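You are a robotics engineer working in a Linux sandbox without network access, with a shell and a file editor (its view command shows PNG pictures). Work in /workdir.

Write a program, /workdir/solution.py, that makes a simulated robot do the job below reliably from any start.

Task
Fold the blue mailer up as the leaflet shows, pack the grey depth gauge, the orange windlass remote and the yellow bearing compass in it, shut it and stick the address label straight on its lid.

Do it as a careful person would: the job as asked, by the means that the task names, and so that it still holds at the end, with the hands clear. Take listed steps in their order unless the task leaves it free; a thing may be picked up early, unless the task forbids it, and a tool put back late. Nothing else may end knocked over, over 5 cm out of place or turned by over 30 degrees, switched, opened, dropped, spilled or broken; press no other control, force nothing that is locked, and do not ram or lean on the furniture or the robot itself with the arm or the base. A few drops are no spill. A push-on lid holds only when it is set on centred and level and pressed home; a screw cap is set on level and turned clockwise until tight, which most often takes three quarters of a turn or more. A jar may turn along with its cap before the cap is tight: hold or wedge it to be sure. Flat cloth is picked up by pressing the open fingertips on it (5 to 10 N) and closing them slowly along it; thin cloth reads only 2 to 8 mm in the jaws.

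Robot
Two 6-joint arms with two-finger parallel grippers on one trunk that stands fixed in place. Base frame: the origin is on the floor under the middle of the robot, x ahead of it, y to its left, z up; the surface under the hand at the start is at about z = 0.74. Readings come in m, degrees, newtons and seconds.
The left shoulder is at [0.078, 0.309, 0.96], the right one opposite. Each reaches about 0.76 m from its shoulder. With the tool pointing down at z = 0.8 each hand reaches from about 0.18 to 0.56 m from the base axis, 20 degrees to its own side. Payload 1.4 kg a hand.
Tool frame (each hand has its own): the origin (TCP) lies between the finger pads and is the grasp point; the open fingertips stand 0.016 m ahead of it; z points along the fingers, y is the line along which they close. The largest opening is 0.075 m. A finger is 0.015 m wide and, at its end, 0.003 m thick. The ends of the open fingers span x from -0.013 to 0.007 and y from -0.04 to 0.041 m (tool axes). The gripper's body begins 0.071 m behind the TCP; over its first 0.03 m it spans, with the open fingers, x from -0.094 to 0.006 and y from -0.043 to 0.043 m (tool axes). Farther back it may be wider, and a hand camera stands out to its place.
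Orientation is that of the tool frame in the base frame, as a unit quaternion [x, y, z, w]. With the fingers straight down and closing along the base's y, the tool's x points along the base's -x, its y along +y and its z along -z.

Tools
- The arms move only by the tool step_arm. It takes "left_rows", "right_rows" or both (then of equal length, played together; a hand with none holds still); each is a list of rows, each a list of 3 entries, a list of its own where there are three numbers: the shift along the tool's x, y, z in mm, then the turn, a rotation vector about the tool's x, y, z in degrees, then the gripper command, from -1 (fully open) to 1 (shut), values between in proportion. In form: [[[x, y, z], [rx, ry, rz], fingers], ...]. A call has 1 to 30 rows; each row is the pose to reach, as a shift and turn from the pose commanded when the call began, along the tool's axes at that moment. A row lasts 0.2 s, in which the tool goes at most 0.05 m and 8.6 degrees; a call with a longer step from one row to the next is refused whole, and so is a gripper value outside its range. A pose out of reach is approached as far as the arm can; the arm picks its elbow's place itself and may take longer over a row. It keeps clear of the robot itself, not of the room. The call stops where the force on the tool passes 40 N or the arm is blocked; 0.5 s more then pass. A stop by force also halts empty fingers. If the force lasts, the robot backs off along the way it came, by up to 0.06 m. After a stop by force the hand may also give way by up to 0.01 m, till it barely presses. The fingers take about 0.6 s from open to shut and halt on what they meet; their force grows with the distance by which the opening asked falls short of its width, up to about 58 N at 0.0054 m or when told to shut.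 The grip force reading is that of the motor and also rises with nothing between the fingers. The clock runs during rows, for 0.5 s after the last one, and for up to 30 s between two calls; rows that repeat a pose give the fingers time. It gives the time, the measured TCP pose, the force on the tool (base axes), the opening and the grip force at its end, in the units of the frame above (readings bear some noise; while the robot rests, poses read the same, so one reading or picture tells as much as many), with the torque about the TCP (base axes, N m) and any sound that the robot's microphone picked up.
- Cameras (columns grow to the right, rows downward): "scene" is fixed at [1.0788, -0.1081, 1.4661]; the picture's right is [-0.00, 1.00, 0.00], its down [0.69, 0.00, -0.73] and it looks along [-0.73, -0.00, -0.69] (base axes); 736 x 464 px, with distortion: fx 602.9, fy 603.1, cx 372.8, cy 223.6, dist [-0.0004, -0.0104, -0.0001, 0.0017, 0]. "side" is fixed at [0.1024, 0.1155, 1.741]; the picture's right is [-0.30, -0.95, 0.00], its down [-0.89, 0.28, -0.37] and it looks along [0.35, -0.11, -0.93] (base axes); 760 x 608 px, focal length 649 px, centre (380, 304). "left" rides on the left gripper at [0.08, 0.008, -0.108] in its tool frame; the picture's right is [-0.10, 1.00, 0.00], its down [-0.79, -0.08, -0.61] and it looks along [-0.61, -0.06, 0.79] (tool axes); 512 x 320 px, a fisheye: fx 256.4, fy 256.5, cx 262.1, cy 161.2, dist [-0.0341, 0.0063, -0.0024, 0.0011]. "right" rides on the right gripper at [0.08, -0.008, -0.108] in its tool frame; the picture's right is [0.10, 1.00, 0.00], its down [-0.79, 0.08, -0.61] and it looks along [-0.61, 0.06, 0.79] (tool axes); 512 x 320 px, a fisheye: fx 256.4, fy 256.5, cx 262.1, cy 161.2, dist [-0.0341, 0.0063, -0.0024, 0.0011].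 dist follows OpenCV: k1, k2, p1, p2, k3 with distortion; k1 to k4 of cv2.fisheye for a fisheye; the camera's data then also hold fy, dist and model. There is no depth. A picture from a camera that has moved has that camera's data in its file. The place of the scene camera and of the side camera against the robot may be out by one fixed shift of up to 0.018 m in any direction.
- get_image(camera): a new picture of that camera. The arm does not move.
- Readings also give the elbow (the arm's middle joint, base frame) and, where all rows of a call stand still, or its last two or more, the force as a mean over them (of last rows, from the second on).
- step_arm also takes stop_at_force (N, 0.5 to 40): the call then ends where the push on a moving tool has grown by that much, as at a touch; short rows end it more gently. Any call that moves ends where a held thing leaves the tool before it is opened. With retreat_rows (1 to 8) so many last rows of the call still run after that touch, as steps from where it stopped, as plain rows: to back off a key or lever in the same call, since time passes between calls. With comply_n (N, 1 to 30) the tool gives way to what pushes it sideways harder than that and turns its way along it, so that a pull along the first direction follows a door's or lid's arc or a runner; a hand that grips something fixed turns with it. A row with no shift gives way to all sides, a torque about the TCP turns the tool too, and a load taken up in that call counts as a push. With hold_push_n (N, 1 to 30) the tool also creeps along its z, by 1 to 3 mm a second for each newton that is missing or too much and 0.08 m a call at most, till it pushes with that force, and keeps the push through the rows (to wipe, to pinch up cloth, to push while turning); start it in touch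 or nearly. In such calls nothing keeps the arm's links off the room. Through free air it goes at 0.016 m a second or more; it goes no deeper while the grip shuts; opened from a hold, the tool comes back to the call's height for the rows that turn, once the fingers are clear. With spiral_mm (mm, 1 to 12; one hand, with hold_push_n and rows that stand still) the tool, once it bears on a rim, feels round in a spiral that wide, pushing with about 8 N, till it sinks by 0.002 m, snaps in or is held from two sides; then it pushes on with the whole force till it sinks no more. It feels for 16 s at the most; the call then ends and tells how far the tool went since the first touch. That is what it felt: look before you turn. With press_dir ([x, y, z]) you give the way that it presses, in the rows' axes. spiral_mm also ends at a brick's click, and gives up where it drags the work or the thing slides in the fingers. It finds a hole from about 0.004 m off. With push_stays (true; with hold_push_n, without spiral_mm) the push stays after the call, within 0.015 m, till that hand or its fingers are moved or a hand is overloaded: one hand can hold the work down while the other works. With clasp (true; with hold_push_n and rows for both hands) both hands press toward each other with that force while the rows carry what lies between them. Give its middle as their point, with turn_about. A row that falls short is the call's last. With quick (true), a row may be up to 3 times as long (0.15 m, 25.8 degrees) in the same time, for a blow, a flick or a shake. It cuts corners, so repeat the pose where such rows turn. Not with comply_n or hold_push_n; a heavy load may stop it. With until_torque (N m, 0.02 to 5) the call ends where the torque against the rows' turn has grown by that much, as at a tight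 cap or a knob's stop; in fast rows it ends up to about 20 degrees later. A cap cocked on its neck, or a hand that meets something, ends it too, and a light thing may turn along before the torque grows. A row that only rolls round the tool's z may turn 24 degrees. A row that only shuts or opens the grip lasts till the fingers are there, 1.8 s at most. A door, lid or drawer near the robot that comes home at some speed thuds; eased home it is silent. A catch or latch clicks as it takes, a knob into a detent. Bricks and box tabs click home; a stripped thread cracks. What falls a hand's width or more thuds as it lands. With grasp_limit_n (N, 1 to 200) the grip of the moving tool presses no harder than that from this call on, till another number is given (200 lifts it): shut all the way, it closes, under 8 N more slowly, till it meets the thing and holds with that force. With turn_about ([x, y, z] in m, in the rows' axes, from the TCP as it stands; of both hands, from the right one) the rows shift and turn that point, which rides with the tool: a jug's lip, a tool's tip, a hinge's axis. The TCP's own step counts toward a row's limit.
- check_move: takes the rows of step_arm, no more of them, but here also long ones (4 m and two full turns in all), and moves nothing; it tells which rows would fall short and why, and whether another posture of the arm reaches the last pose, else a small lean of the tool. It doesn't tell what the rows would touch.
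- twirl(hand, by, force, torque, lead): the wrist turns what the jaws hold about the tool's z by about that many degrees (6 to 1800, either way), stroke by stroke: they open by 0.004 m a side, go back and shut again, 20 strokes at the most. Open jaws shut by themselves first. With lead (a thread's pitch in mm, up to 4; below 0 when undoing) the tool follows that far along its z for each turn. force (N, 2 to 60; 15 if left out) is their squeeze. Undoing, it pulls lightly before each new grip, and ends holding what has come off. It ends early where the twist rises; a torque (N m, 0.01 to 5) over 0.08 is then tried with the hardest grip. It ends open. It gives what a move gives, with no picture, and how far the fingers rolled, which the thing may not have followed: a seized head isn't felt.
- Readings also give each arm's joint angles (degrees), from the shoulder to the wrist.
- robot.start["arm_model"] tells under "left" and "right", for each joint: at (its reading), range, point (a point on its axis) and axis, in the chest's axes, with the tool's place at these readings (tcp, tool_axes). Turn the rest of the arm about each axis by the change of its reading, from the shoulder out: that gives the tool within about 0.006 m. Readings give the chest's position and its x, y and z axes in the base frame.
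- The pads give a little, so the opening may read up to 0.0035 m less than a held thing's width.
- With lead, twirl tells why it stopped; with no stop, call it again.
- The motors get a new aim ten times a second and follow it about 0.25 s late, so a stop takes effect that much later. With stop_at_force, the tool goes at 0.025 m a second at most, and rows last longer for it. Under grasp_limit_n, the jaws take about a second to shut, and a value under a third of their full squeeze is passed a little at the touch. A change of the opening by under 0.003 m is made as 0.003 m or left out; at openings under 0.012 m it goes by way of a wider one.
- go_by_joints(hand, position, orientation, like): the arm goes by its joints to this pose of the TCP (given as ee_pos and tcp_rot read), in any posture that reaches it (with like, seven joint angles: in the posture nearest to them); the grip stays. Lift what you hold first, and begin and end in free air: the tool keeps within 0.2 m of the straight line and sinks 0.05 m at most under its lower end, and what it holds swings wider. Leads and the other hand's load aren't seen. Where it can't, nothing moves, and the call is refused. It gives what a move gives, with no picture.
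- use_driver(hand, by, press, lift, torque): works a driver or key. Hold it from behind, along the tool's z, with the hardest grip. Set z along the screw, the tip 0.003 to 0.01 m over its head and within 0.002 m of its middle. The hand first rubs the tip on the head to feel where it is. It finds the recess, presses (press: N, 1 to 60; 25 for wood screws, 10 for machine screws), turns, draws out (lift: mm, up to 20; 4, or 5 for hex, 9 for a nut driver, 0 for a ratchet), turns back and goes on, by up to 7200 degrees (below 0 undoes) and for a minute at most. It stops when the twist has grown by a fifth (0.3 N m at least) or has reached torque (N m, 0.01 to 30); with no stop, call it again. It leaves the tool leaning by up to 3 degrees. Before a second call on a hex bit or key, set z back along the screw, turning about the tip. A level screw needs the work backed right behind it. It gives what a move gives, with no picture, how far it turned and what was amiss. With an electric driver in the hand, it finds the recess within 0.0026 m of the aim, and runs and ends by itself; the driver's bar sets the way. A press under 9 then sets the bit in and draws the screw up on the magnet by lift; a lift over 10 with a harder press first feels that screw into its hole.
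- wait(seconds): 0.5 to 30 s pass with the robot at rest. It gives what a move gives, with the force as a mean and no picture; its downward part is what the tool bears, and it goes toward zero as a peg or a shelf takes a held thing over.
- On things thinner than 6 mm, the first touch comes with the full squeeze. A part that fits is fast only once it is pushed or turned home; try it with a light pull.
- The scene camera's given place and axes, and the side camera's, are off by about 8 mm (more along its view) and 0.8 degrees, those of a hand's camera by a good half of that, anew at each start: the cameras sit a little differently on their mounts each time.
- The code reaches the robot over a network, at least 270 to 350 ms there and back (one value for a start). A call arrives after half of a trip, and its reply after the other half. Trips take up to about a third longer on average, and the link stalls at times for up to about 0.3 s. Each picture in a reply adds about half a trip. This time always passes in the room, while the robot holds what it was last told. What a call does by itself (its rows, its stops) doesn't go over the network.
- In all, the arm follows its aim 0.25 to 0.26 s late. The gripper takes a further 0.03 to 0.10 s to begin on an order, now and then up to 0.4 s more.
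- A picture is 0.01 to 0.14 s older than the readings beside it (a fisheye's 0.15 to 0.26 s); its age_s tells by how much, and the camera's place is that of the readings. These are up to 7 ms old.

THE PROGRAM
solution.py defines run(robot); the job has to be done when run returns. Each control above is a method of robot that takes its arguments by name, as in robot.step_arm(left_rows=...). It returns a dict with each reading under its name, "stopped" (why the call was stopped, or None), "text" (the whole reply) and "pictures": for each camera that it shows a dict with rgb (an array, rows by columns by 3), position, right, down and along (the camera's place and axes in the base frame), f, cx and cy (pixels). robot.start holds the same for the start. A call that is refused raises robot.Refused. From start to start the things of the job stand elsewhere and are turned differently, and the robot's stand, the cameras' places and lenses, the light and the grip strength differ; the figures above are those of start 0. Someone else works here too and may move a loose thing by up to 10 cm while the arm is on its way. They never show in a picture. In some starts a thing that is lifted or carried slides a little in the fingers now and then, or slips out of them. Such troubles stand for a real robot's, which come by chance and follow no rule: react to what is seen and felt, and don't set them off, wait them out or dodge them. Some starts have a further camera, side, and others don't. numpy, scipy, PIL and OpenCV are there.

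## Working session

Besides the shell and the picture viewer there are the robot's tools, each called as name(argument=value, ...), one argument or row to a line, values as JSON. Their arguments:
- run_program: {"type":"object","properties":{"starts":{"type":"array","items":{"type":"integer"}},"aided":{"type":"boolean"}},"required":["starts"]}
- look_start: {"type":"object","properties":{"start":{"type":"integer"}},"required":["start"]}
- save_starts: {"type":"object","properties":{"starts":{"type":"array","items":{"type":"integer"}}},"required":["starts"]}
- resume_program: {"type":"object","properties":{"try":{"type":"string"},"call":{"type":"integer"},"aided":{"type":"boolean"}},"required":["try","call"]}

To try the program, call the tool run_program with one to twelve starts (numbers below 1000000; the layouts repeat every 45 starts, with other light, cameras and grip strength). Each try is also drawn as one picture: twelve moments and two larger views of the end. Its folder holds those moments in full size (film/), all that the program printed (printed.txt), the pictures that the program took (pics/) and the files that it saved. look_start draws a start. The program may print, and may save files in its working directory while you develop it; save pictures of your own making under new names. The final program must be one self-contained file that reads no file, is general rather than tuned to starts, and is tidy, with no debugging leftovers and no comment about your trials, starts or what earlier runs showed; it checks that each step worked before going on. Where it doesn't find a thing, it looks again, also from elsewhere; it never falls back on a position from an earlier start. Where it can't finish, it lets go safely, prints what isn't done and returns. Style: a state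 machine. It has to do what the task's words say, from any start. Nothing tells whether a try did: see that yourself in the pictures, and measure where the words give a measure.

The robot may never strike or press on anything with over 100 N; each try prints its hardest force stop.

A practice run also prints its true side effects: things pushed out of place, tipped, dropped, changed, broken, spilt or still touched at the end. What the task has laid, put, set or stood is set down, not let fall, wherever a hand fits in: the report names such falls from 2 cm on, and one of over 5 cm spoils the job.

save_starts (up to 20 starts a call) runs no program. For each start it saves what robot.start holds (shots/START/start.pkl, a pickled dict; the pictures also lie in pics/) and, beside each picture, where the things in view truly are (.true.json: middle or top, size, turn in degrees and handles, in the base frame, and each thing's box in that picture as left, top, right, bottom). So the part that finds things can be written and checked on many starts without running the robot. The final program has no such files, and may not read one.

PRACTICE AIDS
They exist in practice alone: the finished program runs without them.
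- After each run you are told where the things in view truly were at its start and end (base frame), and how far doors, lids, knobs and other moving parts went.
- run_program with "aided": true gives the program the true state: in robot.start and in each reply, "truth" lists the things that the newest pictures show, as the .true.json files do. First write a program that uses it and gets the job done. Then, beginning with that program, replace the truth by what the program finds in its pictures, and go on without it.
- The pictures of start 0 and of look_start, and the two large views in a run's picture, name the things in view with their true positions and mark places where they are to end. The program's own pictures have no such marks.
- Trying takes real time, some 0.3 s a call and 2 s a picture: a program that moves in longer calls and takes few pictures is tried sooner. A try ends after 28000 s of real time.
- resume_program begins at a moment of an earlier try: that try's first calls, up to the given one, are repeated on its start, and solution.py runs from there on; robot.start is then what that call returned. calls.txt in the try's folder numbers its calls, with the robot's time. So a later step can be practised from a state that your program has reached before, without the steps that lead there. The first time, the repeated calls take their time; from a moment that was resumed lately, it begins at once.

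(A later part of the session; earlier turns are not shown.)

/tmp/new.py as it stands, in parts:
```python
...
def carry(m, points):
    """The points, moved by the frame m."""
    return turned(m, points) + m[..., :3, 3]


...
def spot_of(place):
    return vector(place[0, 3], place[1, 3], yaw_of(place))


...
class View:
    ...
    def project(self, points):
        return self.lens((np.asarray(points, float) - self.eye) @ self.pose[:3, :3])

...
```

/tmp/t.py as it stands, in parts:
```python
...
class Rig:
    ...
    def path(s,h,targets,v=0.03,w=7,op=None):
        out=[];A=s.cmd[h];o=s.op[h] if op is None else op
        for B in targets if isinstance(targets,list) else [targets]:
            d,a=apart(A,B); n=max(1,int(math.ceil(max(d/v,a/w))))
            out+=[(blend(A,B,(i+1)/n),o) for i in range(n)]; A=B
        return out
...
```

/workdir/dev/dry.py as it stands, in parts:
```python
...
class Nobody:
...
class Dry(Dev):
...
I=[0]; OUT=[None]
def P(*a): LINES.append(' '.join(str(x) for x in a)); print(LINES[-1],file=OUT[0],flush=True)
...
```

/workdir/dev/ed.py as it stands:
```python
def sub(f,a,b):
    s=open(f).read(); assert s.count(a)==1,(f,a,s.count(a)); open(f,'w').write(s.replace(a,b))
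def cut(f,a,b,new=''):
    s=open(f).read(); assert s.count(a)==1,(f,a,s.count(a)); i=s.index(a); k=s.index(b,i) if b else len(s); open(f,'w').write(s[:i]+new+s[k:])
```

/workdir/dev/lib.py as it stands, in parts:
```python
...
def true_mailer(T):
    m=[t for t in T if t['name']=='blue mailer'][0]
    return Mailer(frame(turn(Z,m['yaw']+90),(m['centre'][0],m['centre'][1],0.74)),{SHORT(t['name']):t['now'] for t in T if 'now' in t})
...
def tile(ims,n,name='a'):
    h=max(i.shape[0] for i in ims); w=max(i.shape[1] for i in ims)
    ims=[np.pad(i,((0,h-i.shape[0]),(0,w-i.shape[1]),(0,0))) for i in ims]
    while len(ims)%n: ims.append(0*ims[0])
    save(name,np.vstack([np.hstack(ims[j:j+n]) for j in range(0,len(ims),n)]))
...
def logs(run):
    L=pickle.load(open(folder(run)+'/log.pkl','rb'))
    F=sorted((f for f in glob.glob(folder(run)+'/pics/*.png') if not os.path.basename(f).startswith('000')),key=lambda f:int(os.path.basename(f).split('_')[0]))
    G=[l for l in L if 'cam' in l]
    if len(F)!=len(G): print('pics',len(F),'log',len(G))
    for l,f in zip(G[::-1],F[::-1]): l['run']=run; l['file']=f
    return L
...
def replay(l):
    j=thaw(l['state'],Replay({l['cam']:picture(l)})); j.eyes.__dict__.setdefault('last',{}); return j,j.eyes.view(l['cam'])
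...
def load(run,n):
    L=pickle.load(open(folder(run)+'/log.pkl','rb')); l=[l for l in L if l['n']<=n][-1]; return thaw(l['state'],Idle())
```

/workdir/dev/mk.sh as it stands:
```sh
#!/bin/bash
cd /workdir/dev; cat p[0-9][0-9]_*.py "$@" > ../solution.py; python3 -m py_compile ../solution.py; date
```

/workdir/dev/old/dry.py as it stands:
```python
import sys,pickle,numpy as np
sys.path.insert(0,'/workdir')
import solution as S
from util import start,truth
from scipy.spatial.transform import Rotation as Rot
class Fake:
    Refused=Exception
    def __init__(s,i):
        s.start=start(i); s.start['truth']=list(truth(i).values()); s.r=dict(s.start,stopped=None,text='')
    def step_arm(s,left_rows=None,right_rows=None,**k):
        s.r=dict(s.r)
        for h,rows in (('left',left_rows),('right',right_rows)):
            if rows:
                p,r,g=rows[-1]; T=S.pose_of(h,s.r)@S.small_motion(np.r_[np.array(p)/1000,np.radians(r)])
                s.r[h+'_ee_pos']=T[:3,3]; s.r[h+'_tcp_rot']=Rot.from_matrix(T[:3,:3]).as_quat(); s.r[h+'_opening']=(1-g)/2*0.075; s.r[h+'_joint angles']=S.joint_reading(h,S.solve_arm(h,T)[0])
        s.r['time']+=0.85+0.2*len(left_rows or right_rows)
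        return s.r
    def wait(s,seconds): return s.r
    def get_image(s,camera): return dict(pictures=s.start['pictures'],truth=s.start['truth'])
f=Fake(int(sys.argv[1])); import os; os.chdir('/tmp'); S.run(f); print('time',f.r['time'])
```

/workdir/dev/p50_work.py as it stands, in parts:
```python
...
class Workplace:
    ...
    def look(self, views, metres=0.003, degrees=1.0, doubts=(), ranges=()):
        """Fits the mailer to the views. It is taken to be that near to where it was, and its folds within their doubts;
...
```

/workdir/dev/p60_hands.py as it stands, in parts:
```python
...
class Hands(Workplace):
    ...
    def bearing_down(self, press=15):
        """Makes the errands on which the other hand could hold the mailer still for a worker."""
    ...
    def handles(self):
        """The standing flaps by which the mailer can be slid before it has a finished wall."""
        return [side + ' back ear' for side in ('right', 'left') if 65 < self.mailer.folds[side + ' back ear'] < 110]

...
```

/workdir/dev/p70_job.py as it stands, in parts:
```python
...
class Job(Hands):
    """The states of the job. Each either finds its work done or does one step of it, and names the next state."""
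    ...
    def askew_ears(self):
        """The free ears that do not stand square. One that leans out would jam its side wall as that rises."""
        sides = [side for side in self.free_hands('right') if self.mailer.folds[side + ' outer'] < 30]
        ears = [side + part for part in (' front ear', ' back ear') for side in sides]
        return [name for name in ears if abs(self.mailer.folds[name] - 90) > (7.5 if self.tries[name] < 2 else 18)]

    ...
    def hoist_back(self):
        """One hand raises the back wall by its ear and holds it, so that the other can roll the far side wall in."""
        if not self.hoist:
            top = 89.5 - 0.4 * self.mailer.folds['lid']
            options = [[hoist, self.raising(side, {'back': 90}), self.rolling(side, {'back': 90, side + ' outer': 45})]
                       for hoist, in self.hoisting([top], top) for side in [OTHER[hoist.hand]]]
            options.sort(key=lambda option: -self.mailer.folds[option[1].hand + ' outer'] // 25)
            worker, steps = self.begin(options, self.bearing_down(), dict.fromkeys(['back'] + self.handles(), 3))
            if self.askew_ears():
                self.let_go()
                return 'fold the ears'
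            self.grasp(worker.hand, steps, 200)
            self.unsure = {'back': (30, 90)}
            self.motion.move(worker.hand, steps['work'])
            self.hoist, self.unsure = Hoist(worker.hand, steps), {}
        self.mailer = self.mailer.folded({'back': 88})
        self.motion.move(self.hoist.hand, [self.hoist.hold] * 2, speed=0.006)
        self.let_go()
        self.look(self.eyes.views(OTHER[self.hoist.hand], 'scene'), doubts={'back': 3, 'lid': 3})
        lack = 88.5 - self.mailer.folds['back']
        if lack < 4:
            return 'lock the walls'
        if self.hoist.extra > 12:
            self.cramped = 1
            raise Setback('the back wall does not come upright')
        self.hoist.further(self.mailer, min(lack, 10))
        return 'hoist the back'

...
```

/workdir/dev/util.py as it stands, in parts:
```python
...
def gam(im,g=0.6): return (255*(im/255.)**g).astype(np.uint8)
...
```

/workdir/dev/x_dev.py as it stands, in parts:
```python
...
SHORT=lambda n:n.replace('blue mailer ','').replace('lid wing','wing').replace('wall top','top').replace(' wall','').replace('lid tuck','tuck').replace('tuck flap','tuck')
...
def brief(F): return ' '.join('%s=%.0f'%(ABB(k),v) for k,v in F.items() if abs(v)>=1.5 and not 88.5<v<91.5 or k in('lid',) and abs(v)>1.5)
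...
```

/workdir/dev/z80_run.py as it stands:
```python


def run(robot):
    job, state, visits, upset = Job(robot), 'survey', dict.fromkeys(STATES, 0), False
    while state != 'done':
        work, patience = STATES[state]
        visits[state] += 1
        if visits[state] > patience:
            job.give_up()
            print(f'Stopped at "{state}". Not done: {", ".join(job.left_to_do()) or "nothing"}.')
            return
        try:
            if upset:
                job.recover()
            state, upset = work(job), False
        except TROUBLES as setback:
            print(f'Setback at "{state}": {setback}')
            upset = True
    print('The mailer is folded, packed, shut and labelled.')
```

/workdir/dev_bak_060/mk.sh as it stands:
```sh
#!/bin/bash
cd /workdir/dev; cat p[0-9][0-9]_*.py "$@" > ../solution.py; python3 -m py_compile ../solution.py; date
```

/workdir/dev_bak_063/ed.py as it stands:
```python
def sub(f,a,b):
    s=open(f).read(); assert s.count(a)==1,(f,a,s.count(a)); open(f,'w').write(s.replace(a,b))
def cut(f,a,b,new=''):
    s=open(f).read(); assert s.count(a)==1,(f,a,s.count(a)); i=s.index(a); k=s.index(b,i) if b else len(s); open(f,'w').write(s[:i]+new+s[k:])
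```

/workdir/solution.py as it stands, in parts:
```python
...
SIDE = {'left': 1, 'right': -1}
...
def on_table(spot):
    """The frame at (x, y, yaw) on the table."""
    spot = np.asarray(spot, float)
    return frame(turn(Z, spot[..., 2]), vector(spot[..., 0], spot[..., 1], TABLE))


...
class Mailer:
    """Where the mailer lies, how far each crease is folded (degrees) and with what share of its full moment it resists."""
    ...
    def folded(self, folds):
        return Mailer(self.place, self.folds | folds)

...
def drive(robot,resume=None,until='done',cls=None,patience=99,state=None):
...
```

View /workdir/runs/081_start118/film.png

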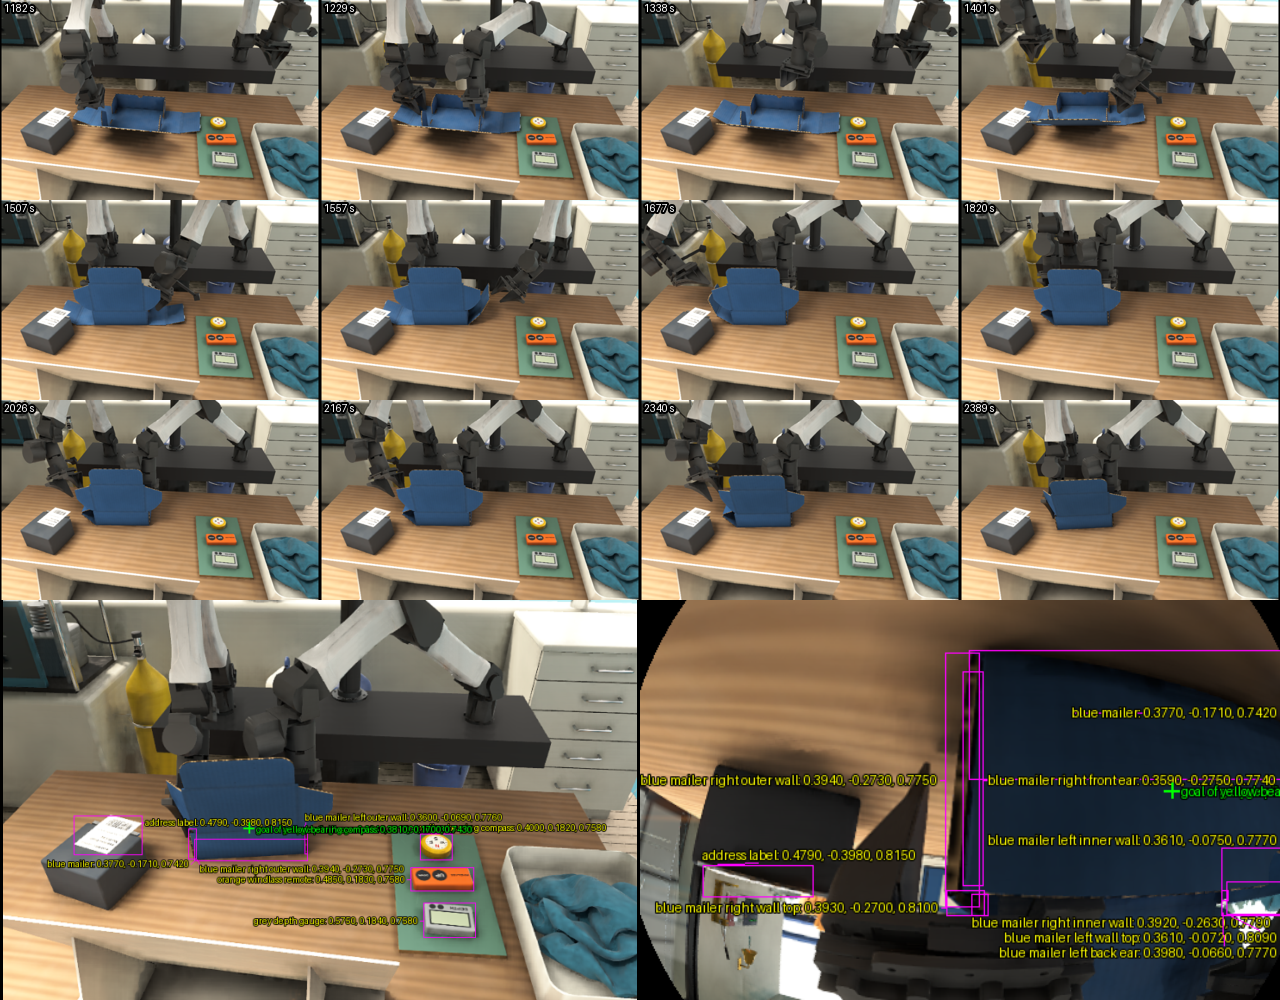

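```bash
cd /workdir/dev; grep -n "^def \|^class " p55_flap.py; awk '/^def roll\(/,/^def seat\(/' p55_flap.py; awk '/^def seat\(/,0' p55_flap.py | head -50; sed -n 1,75p p55_flap.py
```

```text
11:def depth_inside(name, points, way=None):
21:class Flap:
46:def corner(lean):
51:def sign(x):
55:def backed_off(pose, distance):
59:def edge_pinch(mailer, name, along, flip, lean, top):
88:def springs_to(top):
93:def bending(mailer, *legs):
109:def crank(mailer, name, creases, fold, ease, press, along, out, slant, flip, gap=0.022):
138:def bearing(flap, rotation, along, depth, clear=0.0):
161:def crease_force(state, name, crease, contact):
168:def push(states, name, crease, along, depth, *angles):
196:def wall_parts(side):
200:def ears_of(side):
204:def roll(mailer, side, along, lean, tilt):
252:def seat(mailer, side, along, flip, askew, lean, opening):
266:def bear_down(states, pushes, press, u, v, yaw, lean, opening):
286:def wall_grip(states, side, press, along, depth, lean, flip):
306:def stroke(mailer, name, crease, top, end, press, *grip, gap=0.022):
def roll(mailer, side, along, lean, tilt):
    """Rolls a raised side wall over the ears and squeezes it shut; one finger leads it and the other backs it.

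    The leading fingertip first pushes close to the narrow top strip, so that both of the strip's creases give.
    Their springs then share the bend, which takes the tabs down into their slots.
    """
    outer, _, inner = parts = wall_parts(side)
    flip, base, gap = SIDE[side], Flap(mailer.folded({outer: 0}), outer), 0.034
    rest, touch = np.array([mailer.folds[name] for name in parts]), parts + ears_of(side)

    def state(folds):
        return mailer.folded(dict(zip(parts, folds)))

    def turned_by(degrees):
        return base.axes @ turn(Y, degrees) @ leaning(-90 * flip, 0, lean)

    def leading(folds, out, push, opening=gap, clear=0.0):
        folds = np.maximum(folds, rest)
        card = state(folds)
        flap = Flap(card, inner)
        contact = flap.point(along, out, -CARD / 2 - clear)
        pose = tool_at(turned_by(np.maximum(tilt, min(112 - folds.sum(), 48))), contact,
                       vector(corner(lean), -flip * (opening / 2 + np.interp(folds.sum(), (150, 190), (0.003, 0.001))), TIP))
        return Step(pose, opening, push * unit(flap.axes[:, 2] - 0.3 * (folds.sum() > 160) * base.axes[:, 0]), contact, card, touch)

    def combing(height, share, folds, opening=gap, down=0.0, told=None, cant=0.0):
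        back = base.point(along, CARD / 2, height - CARD / 2)
        pose = tool_at(turned_by(share * tilt - cant), back, vector(corner(lean), flip * opening / 2, TIP))
        return Step(pose, opening, -down * Z - 0.8 * (told is None) * base.axes[:, 0], None, state(folds), touch, told)

    enter, home, thick = leading(rest, 0.012, 0, 0.048, 0.007), (90, 85, 95), 0.0098
    bend = [leading((angle, 0, rest[2] + 3), 0.012, push, opening) for angle, push, opening in
            ((0, 0, 0.048), (60, 0.4, 0.041), (75, 0.7, gap))]
    bend += [leading(folds, out, push) for folds, out, push in (
        ((90, 6, 28), 0.012, 2.2), ((90, 14, 36), 0.014, 3.9), ((90, 30, 42), 0.017, 3.5), ((90, 48, 45), 0.021, 2.9),
        ((90, 64, 48), 0.026, 2.4))]
    return Manoeuvre(
        liking=-((lean + 25) / 50) ** 2 - ((tilt - 24) / 25) ** 2 + 5 * along, snug=0.3,
        hover=[Step(backed_off(enter.pose, 0.035), enter.opening, card=mailer, touch=touch)], enter=[enter], bend=bend,
        comb=[combing(height, share, folds, down=down) for height, share, folds, down in (
            (0.047, 0.7, (90, 70, 48), 3), (0.042, 0.3, (90, 85, 48), 4), (0.03, 0, (90, 98, 50), 4), (0.015, 0, (90, 98, 58), 3))],
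        squeeze=[combing(0.015, 0, folds, opening, 1, cant=1) for opening, folds in ((0.025, (90, 90, 75)), (0.017, home))],
        shut=[combing(0.015, 0, home, thick, told=0, cant=cant) for cant in (1, 1, 5, 5)],
        drag=[combing(height, 0, home, thick, down, 0, 2) for height, down in ((0.015, 0), (0.013, 8), (0.009, 14))],
        again=[combing(height, 0, home, 0.014, cant=1) for height in (0.012, 0.012, 0.018)],
        leave=[combing(height, 0, home, 0.026, told=0.026) for height in (0.012, 0.012, 0.09)])


def seat(mailer, side, along, flip, askew, lean, opening):
def seat(mailer, side, along, flip, askew, lean, opening):
    """Presses on the top of a rolled wall with both fingertips, each across it."""
    touch = wall_parts(side) + ears_of(side)
    ridge = Flap(mailer, side + ' top').point(along, 0.0045, -CARD / 2)
    rotation = mailer.place[:3, :3] @ leaning(90 * sign(flip) + askew, 0, lean)

    def step(up=0.0, force=0.0):
        return Step(tool_at(rotation, ridge + up * Z), opening, -force * Z, None, mailer, touch)

    return Manoeuvre(
        liking=-(askew / 25) ** 2 - (lean / 20) ** 2 - (along / 0.03) ** 2 + 8 * opening,
        hover=[step(0.02)], enter=[step(0.002)], work=[step(0, 6), step(-0.001, 18), step(-0.002, 28)], leave=[step(), step(0.03)])


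def bear_down(states, pushes, press, u, v, yaw, lean, opening):
    """Holds the mailer down with both fingertips on one of the panels that lie flat through all the states.

    Only the friction under the fingertips keeps the worker's pushes from swivelling the mailer about them.
    """
    flat = np.all([state.frames()[:, 2, 2] > 0.99 for state in states], 0)
    panels = [name for name in ('floor', 'back', 'lid', 'left outer', 'right outer') if flat[NAMES.index(name)]]
    pose = states[0].place @ tool_at(leaning(yaw, 0, lean), vector(u, v, CARD), vector(corner(lean), 0, TIP))
    across = scaled(turned(turn(Z, yaw), Y)[..., :2], opening / 2 + 0.002)
    tips = vector(u, v) + np.array([across, -across])
    inside = np.max([depth_inside(name, tips).min(0) for name in panels], 0)
    swivel = np.max([abs(cross(step.at - pose[..., :3, 3], step.force)[..., 2] + step.moment[2])
                     for step in pushes if step.force[2] > -0.7 * size(step.force)], 0, initial=0)
    return Manoeuvre(
        margins=[(inside - 0.003) / 0.006, 2 - 2 * swivel / (TABLE_FRICTION * press * opening / 2)], liking=-0.1 * (abs(v) > 0.1),
        hover=[Step(shift(0, 0, 0.025) @ pose, opening, card=states[0])], enter=[Step(pose, opening)], shut=[],
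        work=[Step(pose, opening, -press * Z, card=state, touch=panels) for state in states],
        leave=[Step(pose, opening), Step(shift(0, 0, 0.025) @ pose, opening, card=states[-1])])


def wall_grip(states, side, press, along, depth, lean, flip):
    """Takes the mailer by a finished wall, and carries it or holds it down through the states."""
    first, last = states[0], states[-1]
    if side == 'front':
        touch, thick, yaw, spot = [side], CARD, 0, vector(-0.0625, along, 0.07 - depth)
    else:
        touch = wall_parts(side) + ears_of(side)
        thick, yaw, spot = 0.0095, 90, vector(along, SIDE[side] * 0.1, 0.07 - depth)
    held = tool_at(leaning(yaw + 90 * sign(flip), 0, lean), spot)

    def step(card, opening=thick, told=0, up=0.0, down=0.0):
        return Step(card.place @ shift(0, 0, up) @ held, opening, -down * Z, None, card, touch, told)

    return Manoeuvre(
        liking=-(lean / 60) ** 2,
        hover=[step(first, 0.03, 0.03, depth + 0.02)], enter=[step(first, 0.03, 0.03)], shut=[step(first)] * 2,


# ---------------------------------------------------------------- ways to fold a flap
# Each of these builds a manoeuvre from a few numbers, or a stack of manoeuvres from arrays of them.

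FINGER_RIM = np.array([(x, side * np.interp(-z, (-0.016, 0, 0.03, 0.055), (0.0025, 0.004, 0.012, 0.022)), z)
                       for z in np.arange(TIP, -0.05, -0.003) for x in (0.007, z - 0.021) for side in (1, -1)])
CREASE_MOMENTS, TABLE_FRICTION = (0.6, 1.1), 0.6


def depth_inside(name, points, way=None):
    """How far points of the flat blank lie inside a panel, or how far it is from them to its outline along a way."""
    bounds = BOUNDS[NAMES.index(name)]
    bounds = bounds[size(bounds[:, :2]) > 0]
    depths = bounds[:, 2] - points[..., :2] @ bounds[:, :2].T
    if way is not None:
        depths = depths / np.maximum(way[..., :2] @ bounds[:, :2].T, 0.01)
    return depths.min(-1)


class Flap:
    """A panel's own frame: x runs out from its crease, y along the crease, z out of its inner face."""

    def __init__(self, mailer, name):
        _, point, axis, outline = PANELS[name]
        self.flat = frame(np.array([cross(Z, axis), -axis, Z]).T, point)
        self.frame, self.name = mailer.panel(name) @ self.flat, name
        self.axes, self.run = self.frame[:3, :3], -axis.sum()
        own = (outline - point[:2]) @ self.flat[:2, :2]
        self.length, self.moment = own[:, 0].max(), CREASE_MOMENTS[abs(axis).argmax()] * np.ptp(own[:, 1])
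        self.middle = self.run * own[:, 1].mean()

    def point(self, along, out, up=0.0):
        """along is the blank's u or v, whichever runs along the crease."""
        return carry(self.frame, vector(out, self.run * along, up))

    def folding(self, degrees):
        """The motion of the flap when it is folded further."""
        return hinge(self.frame[:3, 3], -self.axes[:, 1], degrees)

    def inside(self, along, out, way=None):
        return depth_inside(self.name, carry(self.flat, vector(out, self.run * along, 0)),
                            None if way is None else turned(self.flat, way))


def corner(lean):
    """The x of the fingertip's corner that leads when the tool leans about its y."""
    return 0.0005 - 0.0055 * np.tanh(lean / 3)


def sign(x):
    return np.where(x < 0, -1.0, 1.0)


def backed_off(pose, distance):
    return pose @ shift(0, 0, -distance)


def edge_pinch(mailer, name, along, flip, lean, top):
    """Lifts a flap by top degrees: one fingertip bears down on its crease while the other squeezes its edge."""
    flap, flip, press, rest = Flap(mailer.folded({name: 0}), name), sign(flip), 17, mailer.folds[name]
    span = flap.length * math.cos(math.radians(rest)) + 0.004
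    touch = [n for n in NAMES if CARRIED[NAMES.index(n), NAMES.index(name)]]

    def step(angle=0, out=0.0, tilt=0, height=0.0, force=0.0, share=0.0, told=None, card=None, opening=span):
        rotation = flap.axes @ turn(Y, math.degrees(CARD / span) + tilt) @ leaning(-90 * flip, 0, lean)
        foot = flap.point(along, opening - 0.005 + out, height - CARD / 2)
        pose = flap.folding(angle) @ tool_at(rotation, foot, vector(corner(lean), flip * opening / 2, TIP))
        at = carry(pose, vector(corner(lean), flip * opening * (share - 0.5), TIP))
        return Step(pose, opening, -force * Z, at, card, touch, told)

    if rest < 3:
        hover = step(0, 0.005, 3, 0.015, card=mailer)
        land = [step(0, 0.005, 3), step(0, 0.005, 3, 0, 2, 1), step(0, -0.001, 3, 0, 0.5, 1), step(force=3, share=0.5),
                step(force=press, share=0.15, card=mailer)]
```

```bash
cd /workdir/dev; grep -h "held.*inner" ../runs/07[1-7]_*/trace.txt | cut -c1-60 | awk '{print $3,$4}' | sort -t= -k3 -n | tr '\n' ';' | cut -c1-3000
```

```text
Linner=26.7 l;Linner=28.0 l;Linner=28.1 l;Linner=29.2 l;Linner=29.7 l;Linner=29.7 l;Linner=30.0 l;Linner=30.0 l;Linner=30.1 l;Linner=30.1 r;Linner=30.1 r;Linner=30.3 r;Linner=30.5 l;Linner=30.7 l;Linner=31.9 l;Linner=33.1 l;Linner=35.3 l;Linner=36.3 r;Linner=36.4 l;Linner=36.8 r;Linner=37.1 l;Linner=37.2 r;Linner=37.2 r;Linner=37.4 r;Linner=37.8 r;Linner=38.0 l;Linner=38.0 r;Linner=38.3 r;Linner=38.6 l;Linner=38.6 l;Linner=38.6 r;Linner=38.6 r;Linner=38.6 r;Linner=38.7 l;Linner=38.8 r;Linner=38.9 l;Linner=41.2 l;Rinner=22.8 r;Rinner=23.5 r;Rinner=25.6 r;Rinner=28.8 r;Rinner=29.3 r;Rinner=30.1 r;Rinner=30.7 r;Rinner=31.0 r;Rinner=31.1 r;Rinner=31.5 r;Rinner=31.7 r;Rinner=32.0 r;Rinner=32.1 r;Rinner=32.5 r;Rinner=34.0 r;Rinner=34.7 r;Rinner=34.9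 r;Rinner=35.7 r;Rinner=37.2 r;Rinner=37.6 r;Rinner=37.6 r;Rinner=37.6 r;Rinner=37.8 r;Rinner=38.0 r;Rinner=38.0 r;Rinner=38.0 r;Rinner=38.1 r;Rinner=38.5 r;Rinner=38.5 r;Rinner=38.6 r;Rinner=39.4 r;Rinner=39.4 r;Rinner=40.2 r;Rinner=43.1 r;Rinner=43.6 r;Rinner=44.3 r;Rinner=45.1 r;Louter=87.4 Linner=20.1;Louter=85.8 Linner=20.3;Router=88.1 Rinner=21.3;Louter=85.6 Linner=22.0;Louter=86.8 Linner=22.1;Louter=86.4 Linner=22.3;Router=89.3 Rinner=22.5;Louter=85.0 Linner=22.6;Louter=86.4 Linner=22.6;Router=89.3 Rinner=22.6;Louter=86.3 Linner=22.9;Louter=86.2 Linner=23.2;Louter=85.0 Linner=23.7;Router=0.6 Rinner=23.7;Louter=84.8 Linner=23.9;Router=85.6 Rinner=23.9;Router=86.5 Rinner=24.1;Router=85.4 Rinner=24.2;Louter=86.1 Linner=24.4;Router=84.7 Rinner=24.7;Louter=83.9 Linner=25.3;Router=83.0 Rinner=26.0;Router=85.2 Rinner=26.0;Router=85.3 Rinner=26.3;Router=86.6 Rinner=26.3;Louter=88.2 Linner=26.4;Router=83.1 Rinner=26.6;Router=0.2 Rinner=26.9;Router=87.4 Rinner=27.2;Router=85.9 Rinner=27.3;Louter=85.7 Linner=27.4;Louter=87.9 Linner=27.4;Louter=85.7 Linner=27.7;Louter=88.3 Linner=27.7;Louter=87.0 Linner=28.1;Louter=89.2 Linner=28.1;Louter=84.2 Linner=28.2;Louter=88.8 Linner=28.2;Router=87.7 Rinner=28.3;Louter=87.1 Linner=28.4;Louter=85.9 Linner=28.6;Router=84.8 Rinner=28.6;Router=86.3 Rinner=28.6;Louter=86.4 Linner=28.7;Router=0.1 Rinner=29.0;Louter=84.3 Linner=29.1;Router=85.0 Rinner=29.3;Router=85.9 Rinner=29.3;Router=86.8 Rinner=29.3;Router=86.3 Rinner=29.6;Router=86.9 Rinner=29.6;Router=86.4 Rinner=29.7;Louter=86.9 Linner=29.9;Louter=87.5 Linner=29.9;Router=85.6 Rinner=29.9;Louter=82.9 Linner=30.1;Louter=84.7 Linner=30.3;Louter=84.5 Linner=30.4;Router=85.1 Rinner=30.4;Louter=-0.0 Linner=30.6;Louter=-0.0 Linner=30.7;Router=83.1 Rinner=30.9;Louter=-0.0 Linner=31.0;Router=85.1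 Rinner=31.3;Router=85.4 Rinner=34.0;Router=86.0 Rinner=34.8;Router=84.5 Rinner=35.2;Router=0.2 Rinner=37.6;Router=90.4 Rinner=53.1;Louter=90.3 Linner=53.5;Louter=90.3 Linner=53.5;Router=90.4 Rinner=53.6;Louter=90.3 Linner=53.7;Router=90.4 Rinner=54.1;Louter=90.4 Linner=54.3;Louter=90.2 Linner=54.4;Router=90.4 Rinner=54.5;Router=90.3 Rinner=54.6;Router=90.4 Rinner=54.6;Louter=90.3 Linner=54.7;Louter=90.4 Linner=54.7;Louter=90.3 Linner=54.8;
```

```bash
cd /workdir/dev; export OMP_NUM_THREADS=1 OPENBLAS_NUM_THREADS=1; cat > t116.py <<'E'
from lib import *
L=logs('081_start118'); by={l['n']:l for l in L}; ims=[]
print([(l['n'],l['cam'][0]) for l in L if 730<l['n']<830])
for n in (738,747,774,804,824,828):
    if n not in by: continue
    l=by[n]; j,v=replay(l); T=l['truth']
    im=gam(v.rgb)
    if l['cam']=='scene':
        c=v.project(carry(j.mailer.place,np.array([(0,-.1,.08)])))[0].astype(int); im=im[max(c[1]-70,0):c[1]+70,c[0]-112:c[0]+112]
    ims.append(cv2.resize(im,(768,480),interpolation=cv2.INTER_CUBIC))
    m=[t for t in T if t['name']=='blue mailer']
    print(n,l['cam'],'belief',spot_of(j.mailer.place).round(3),m and (m[0]['centre'],m[0]['yaw']+90),brief({SHORT(t['name']):t['now'] for t in T if 'now' in t}))
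tile(ims,2)
E
python3 t116.py
```

```text
pics 107 log 106
[(738, 'r'), (739, 's'), (747, 's'), (750, 'r'), (751, 's'), (753, 'r'), (755, 'l'), (757, 'r'), (763, 'l'), (764, 's'), (774, 'r'), (775, 's'), (804, 's'), (824, 'r'), (825, 's'), (828, 'r')]
738 right belief [ 0.361 -0.187  4.531] ([0.359, -0.191, 0.741], 4.0) Ltop=80 Linner=100 Rinner=26 fr=88 Rtop=4
747 scene belief [ 0.362 -0.186  4.86 ] ([0.359, -0.191, 0.741], 4.0) Rinner=53 Ltop=80 Linner=100 Rtop=16 RfrE=88 Router=75
774 right belief [ 0.361 -0.187  4.148] ([0.359, -0.19, 0.741], 4.0) Ltop=81 Linner=100 Rinner=28 Rtop=7 Router=40 fr=88
804 scene belief [ 0.362 -0.184  3.902] ([0.363, -0.181, 0.741], 6.0) Rinner=110 Ltop=81 Linner=100 Rtop=48
824 right belief [ 0.362 -0.184  3.902] ([0.36, -0.184, 0.741], 4.0) Rinner=74 Ltop=81 Rwing=6 Rtop=34 Linner=98 RfrE=88 Router=52
828 right belief [ 0.361 -0.182  4.227] ([0.36, -0.184, 0.741], 4.0) Ltop=81 Linner=98 fr=88 Rtop=34 Rinner=74
```

View /workdir/v/a.png

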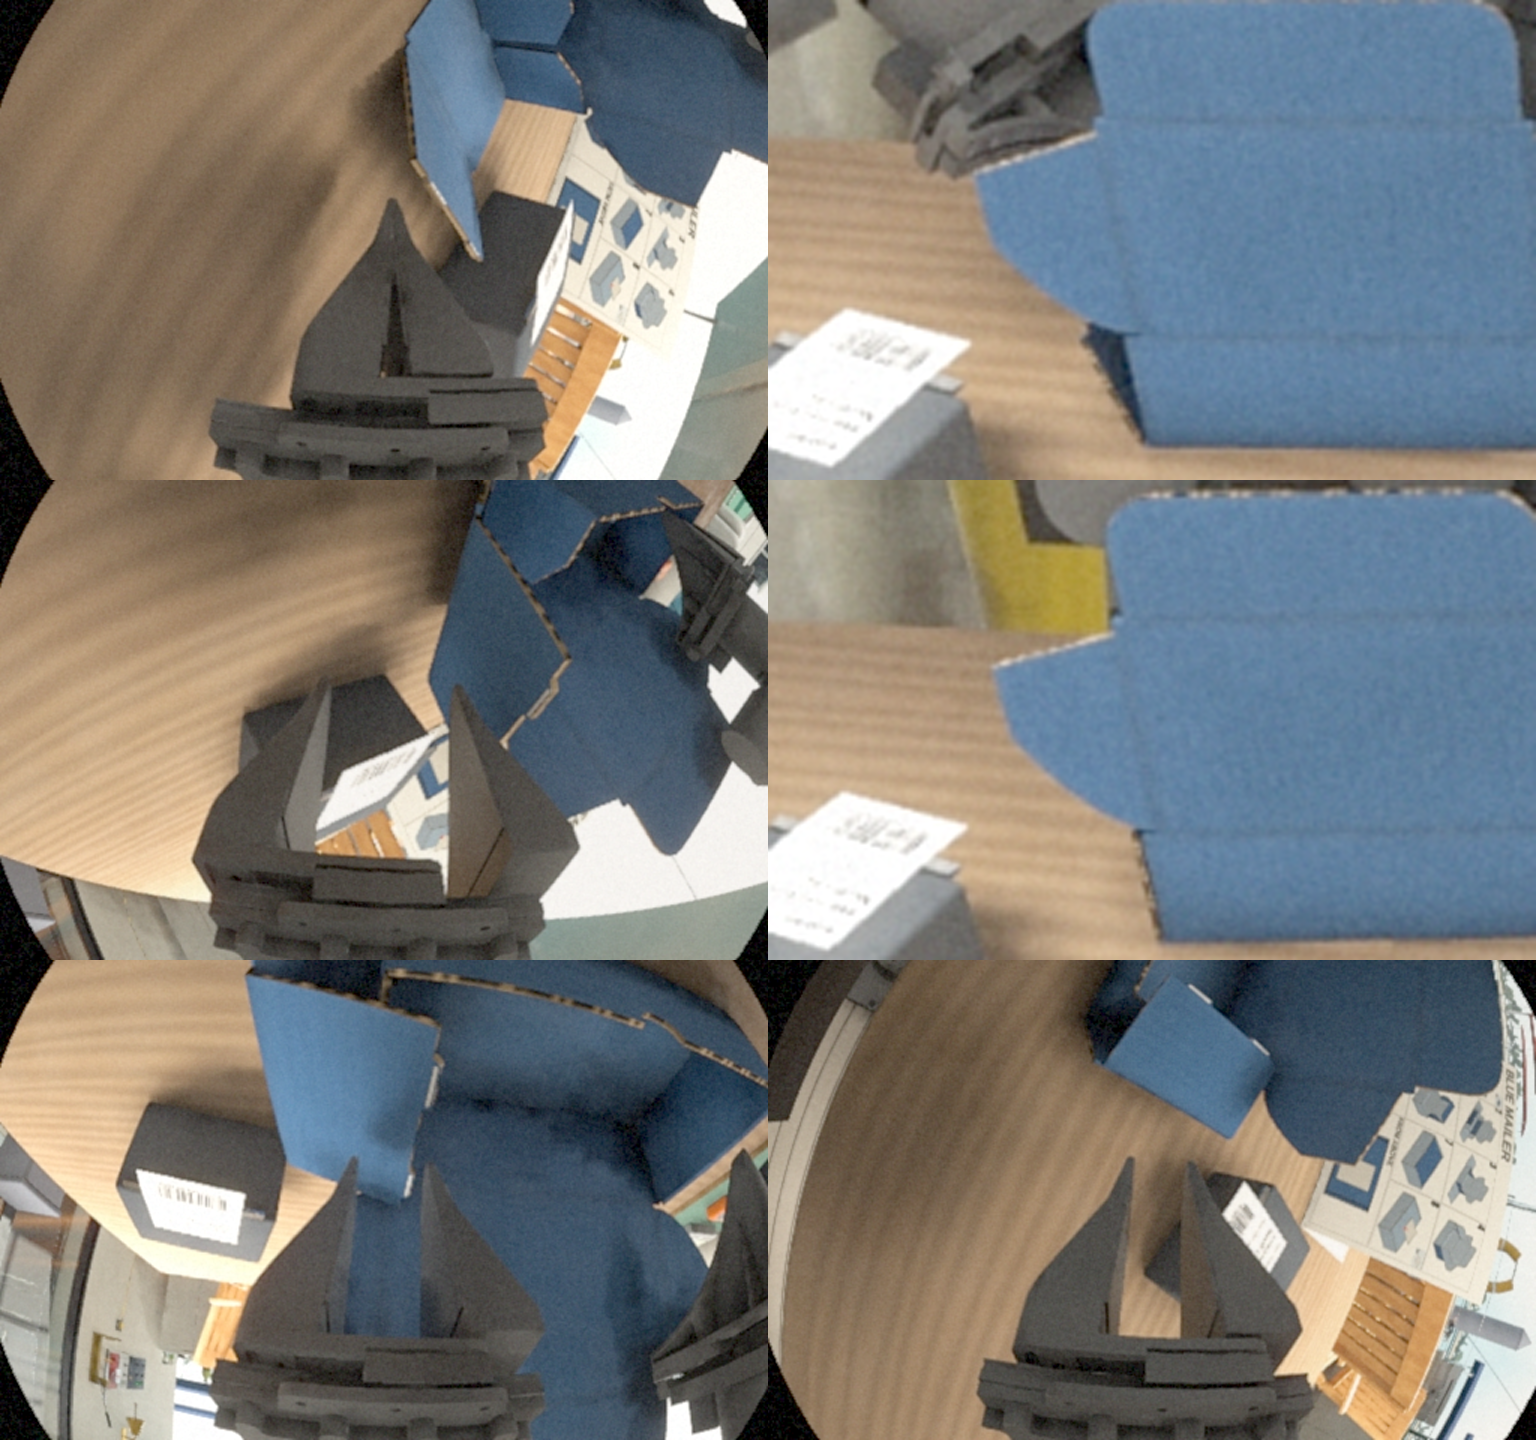

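```bash
cd /workdir/dev; export OMP_NUM_THREADS=1 OPENBLAS_NUM_THREADS=1; python3 - <<'E'
from ed import *
sub('p70_job.py',"""self.bearing_down(), dict.fromkeys(['back'] + self.handles(), 3))
            if self.askew_ears():""","""self.bearing_down(), {'back': 3} | dict.fromkeys(self.handles(), 5))
            if self.askew_ears():""")
E
cat > t117.py <<'E'
from lib import *
# the hoist's arrival look with the wider doubt, on every logged run that still has its pictures
for d in sorted(glob.glob('/workdir/runs/0[78]*_start*')):
    if not os.path.exists(d+'/log.pkl') or not glob.glob(d+'/pics/*_right.png'): continue
    run=os.path.basename(d); cp=pickle.load(open(d+'/cp.pkl','rb')); K=sorted(cp)
    try: L=[l for l in logs(run) if not l.get('peek')]
    except Exception: continue
    for a,b in zip(K,K[1:]):
        if cp[a][0]!='hoist the back' or cp[a][1]['mailer']['folds']['back']>80: continue
        sel=[l for l in L if a<l['n']<=b and 'file' in l and l['state']['mailer']['folds']['back']<80][-2:]
        if len(sel)<2: continue
        V=[]
        for x in sel: j,v=replay(x); V.append(v)
        T={}
        for l in L:
            if l['n']<=sel[-1]['n']: T.update({SHORT(t['name']):t['now'] for t in l.get('truth') or [] if 'now' in t})
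        H=j.handles(); m=j.mailer; out=[]
        for dd in (3,5):
            j.mailer=m; Job.look(j,V,doubts={'back':3}|dict.fromkeys(H,dd)); out.append([round(j.mailer.folds[h]) for h in H])
        print(run,sel[0]['cam'],'prior',[round(m.folds[h]) for h in H],'3:',out[0],'5:',out[1],'true',[round(T.get(h,-1)) for h in H])
E
timeout 550 python3 t117.py 2>&1 | grep -v '^pics'
```

```text
077_start101 right prior [88, 87] 3: [88, 87] 5: [88, 87] true [87, 88]
077_start103 left prior [91, 93] 3: [92, 93] 5: [93, 93] true [89, 92]
080_start118 left prior [88, 88] 3: [84, 90] 5: [78, 90] true [75, 91]
081_start118 left prior [88, 88] 3: [83, 90] 5: [78, 90] true [75, 91]
081_start118 right prior [87, 92] 3: [87, 92] 5: [87, 92] true [88, 92]
```

```bash
cd /workdir/dev; export OMP_NUM_THREADS=1 OPENBLAS_NUM_THREADS=1; cat > t118.py <<'E'
import sys; sys.argv=sys.argv[:1]
from dry import *
class T(Dry):
    bad=0
    def survey(j):
        Dry.survey(j)
        j.mailer=Mailer(on_table((.381,-.119,-2.5)),{'back':43,'front':87,'left inner':14,'right inner':18}|{s+e:87 for s in SIDE for e in(' front ear',' back ear')}); return 'lock the walls'
    def look(j,views,*a,**k):
        if not j.hoist and j.bad<1 and 'back' in k.get('doubts',{}):
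            j.bad+=1; j.mailer=j.mailer.folded({'right back ear':78}); P('  ear 78')
        return Dry.look(j,views)
I[0]=28; OUT[0]=sys.stdout
j,state,sets=drive(Nobody(28),cls=T,until='fetch an item',patience=9)
print(state,sets)
E
(timeout 560 python3 t118.py > /tmp/b.txt 2>&1 &) ; timeout 560 python3 dry.py "[13]"; cut -c1-150 /tmp/b.txt; ./mk.sh z80_run.py; cp ../solution.py ../keep/final_c.py; python3 -m pyflakes ../solution.py 2>&1 | head; grep -n "open(\|pickle\|truth" ../solution.py
```

```text
13 done calls 465 slides 2 cpu 310 []
# 0 survey t0 cpu1 | 
edge 0.16999999999999998
# 0 lock the walls t0 cpu1 | 
# 0 hoist the back t0 cpu1 | 
  choose 0.9 l [0.11, 0.023, -26.878, -0.936]  help 1.9 [-0.02, -0.14, -95.43, 12.14, 0.05] 18s
  ear 78
# 10 fold the ears t0 cpu19 | 
  choose 0.5 r [0.108, 0.02, 9.858, 0.84] [0.5 2.  2.  1.9 2.  0.5 1.8 0.8] help 1.9 [-0.02, 0.15, -75.48, -35.24, 0.04] 5s
# 24 lock the walls t0 cpu24 | 
# 24 hoist the back t0 cpu24 | 
  choose 0.9 l [0.11, 0.024, -26.922, -0.308]  help 1.9 [-0.02, -0.13, -92.83, 16.4, 0.04] 18s
# 38 lock the walls t0 cpu42 | 
# 46 lock the walls t0 cpu45 | 
# 66 lock the walls t0 cpu51 | 
  choose -1.3 l [-0.025, 0.016, 67.194, 6.461, -39.146, -132.36, -53.997, 22.412] [ 0.6  2.   2.  -1.3  2.   1.9 -1.3 -0.3] 1s
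  station 0.9 (0.365 -0.164 -8) l 4s
  choose 0.9 r [-0.036, 0.022, -16.117, -0.203]  4s
  slide True (0.365 -0.164 -8) -> (0.365 -0.164 -8)
  choose 0.5 l [0.012, 0.02, 1.212, 41.076, -4.614, 40.237, 49.601, -13.414] [3.5 2.  2.  0.9 1.7 2.  1.5 0.8] help 0.5 [-0.04, 0.02, -12.66, -0.77] 2
# 93 lock the walls t0 cpu80 | 
  choose 0.5 l [0.021, -36.924, 23.879] [1.7 2.  2.  1.9 2.  0.9] help 0.5 [-0.04, 0.02, -12.7, -1.0] 38s
# 119 lock the walls t0 cpu119 | 
fetch an item []
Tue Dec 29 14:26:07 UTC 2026
python3.13: No module named pyflakes
```

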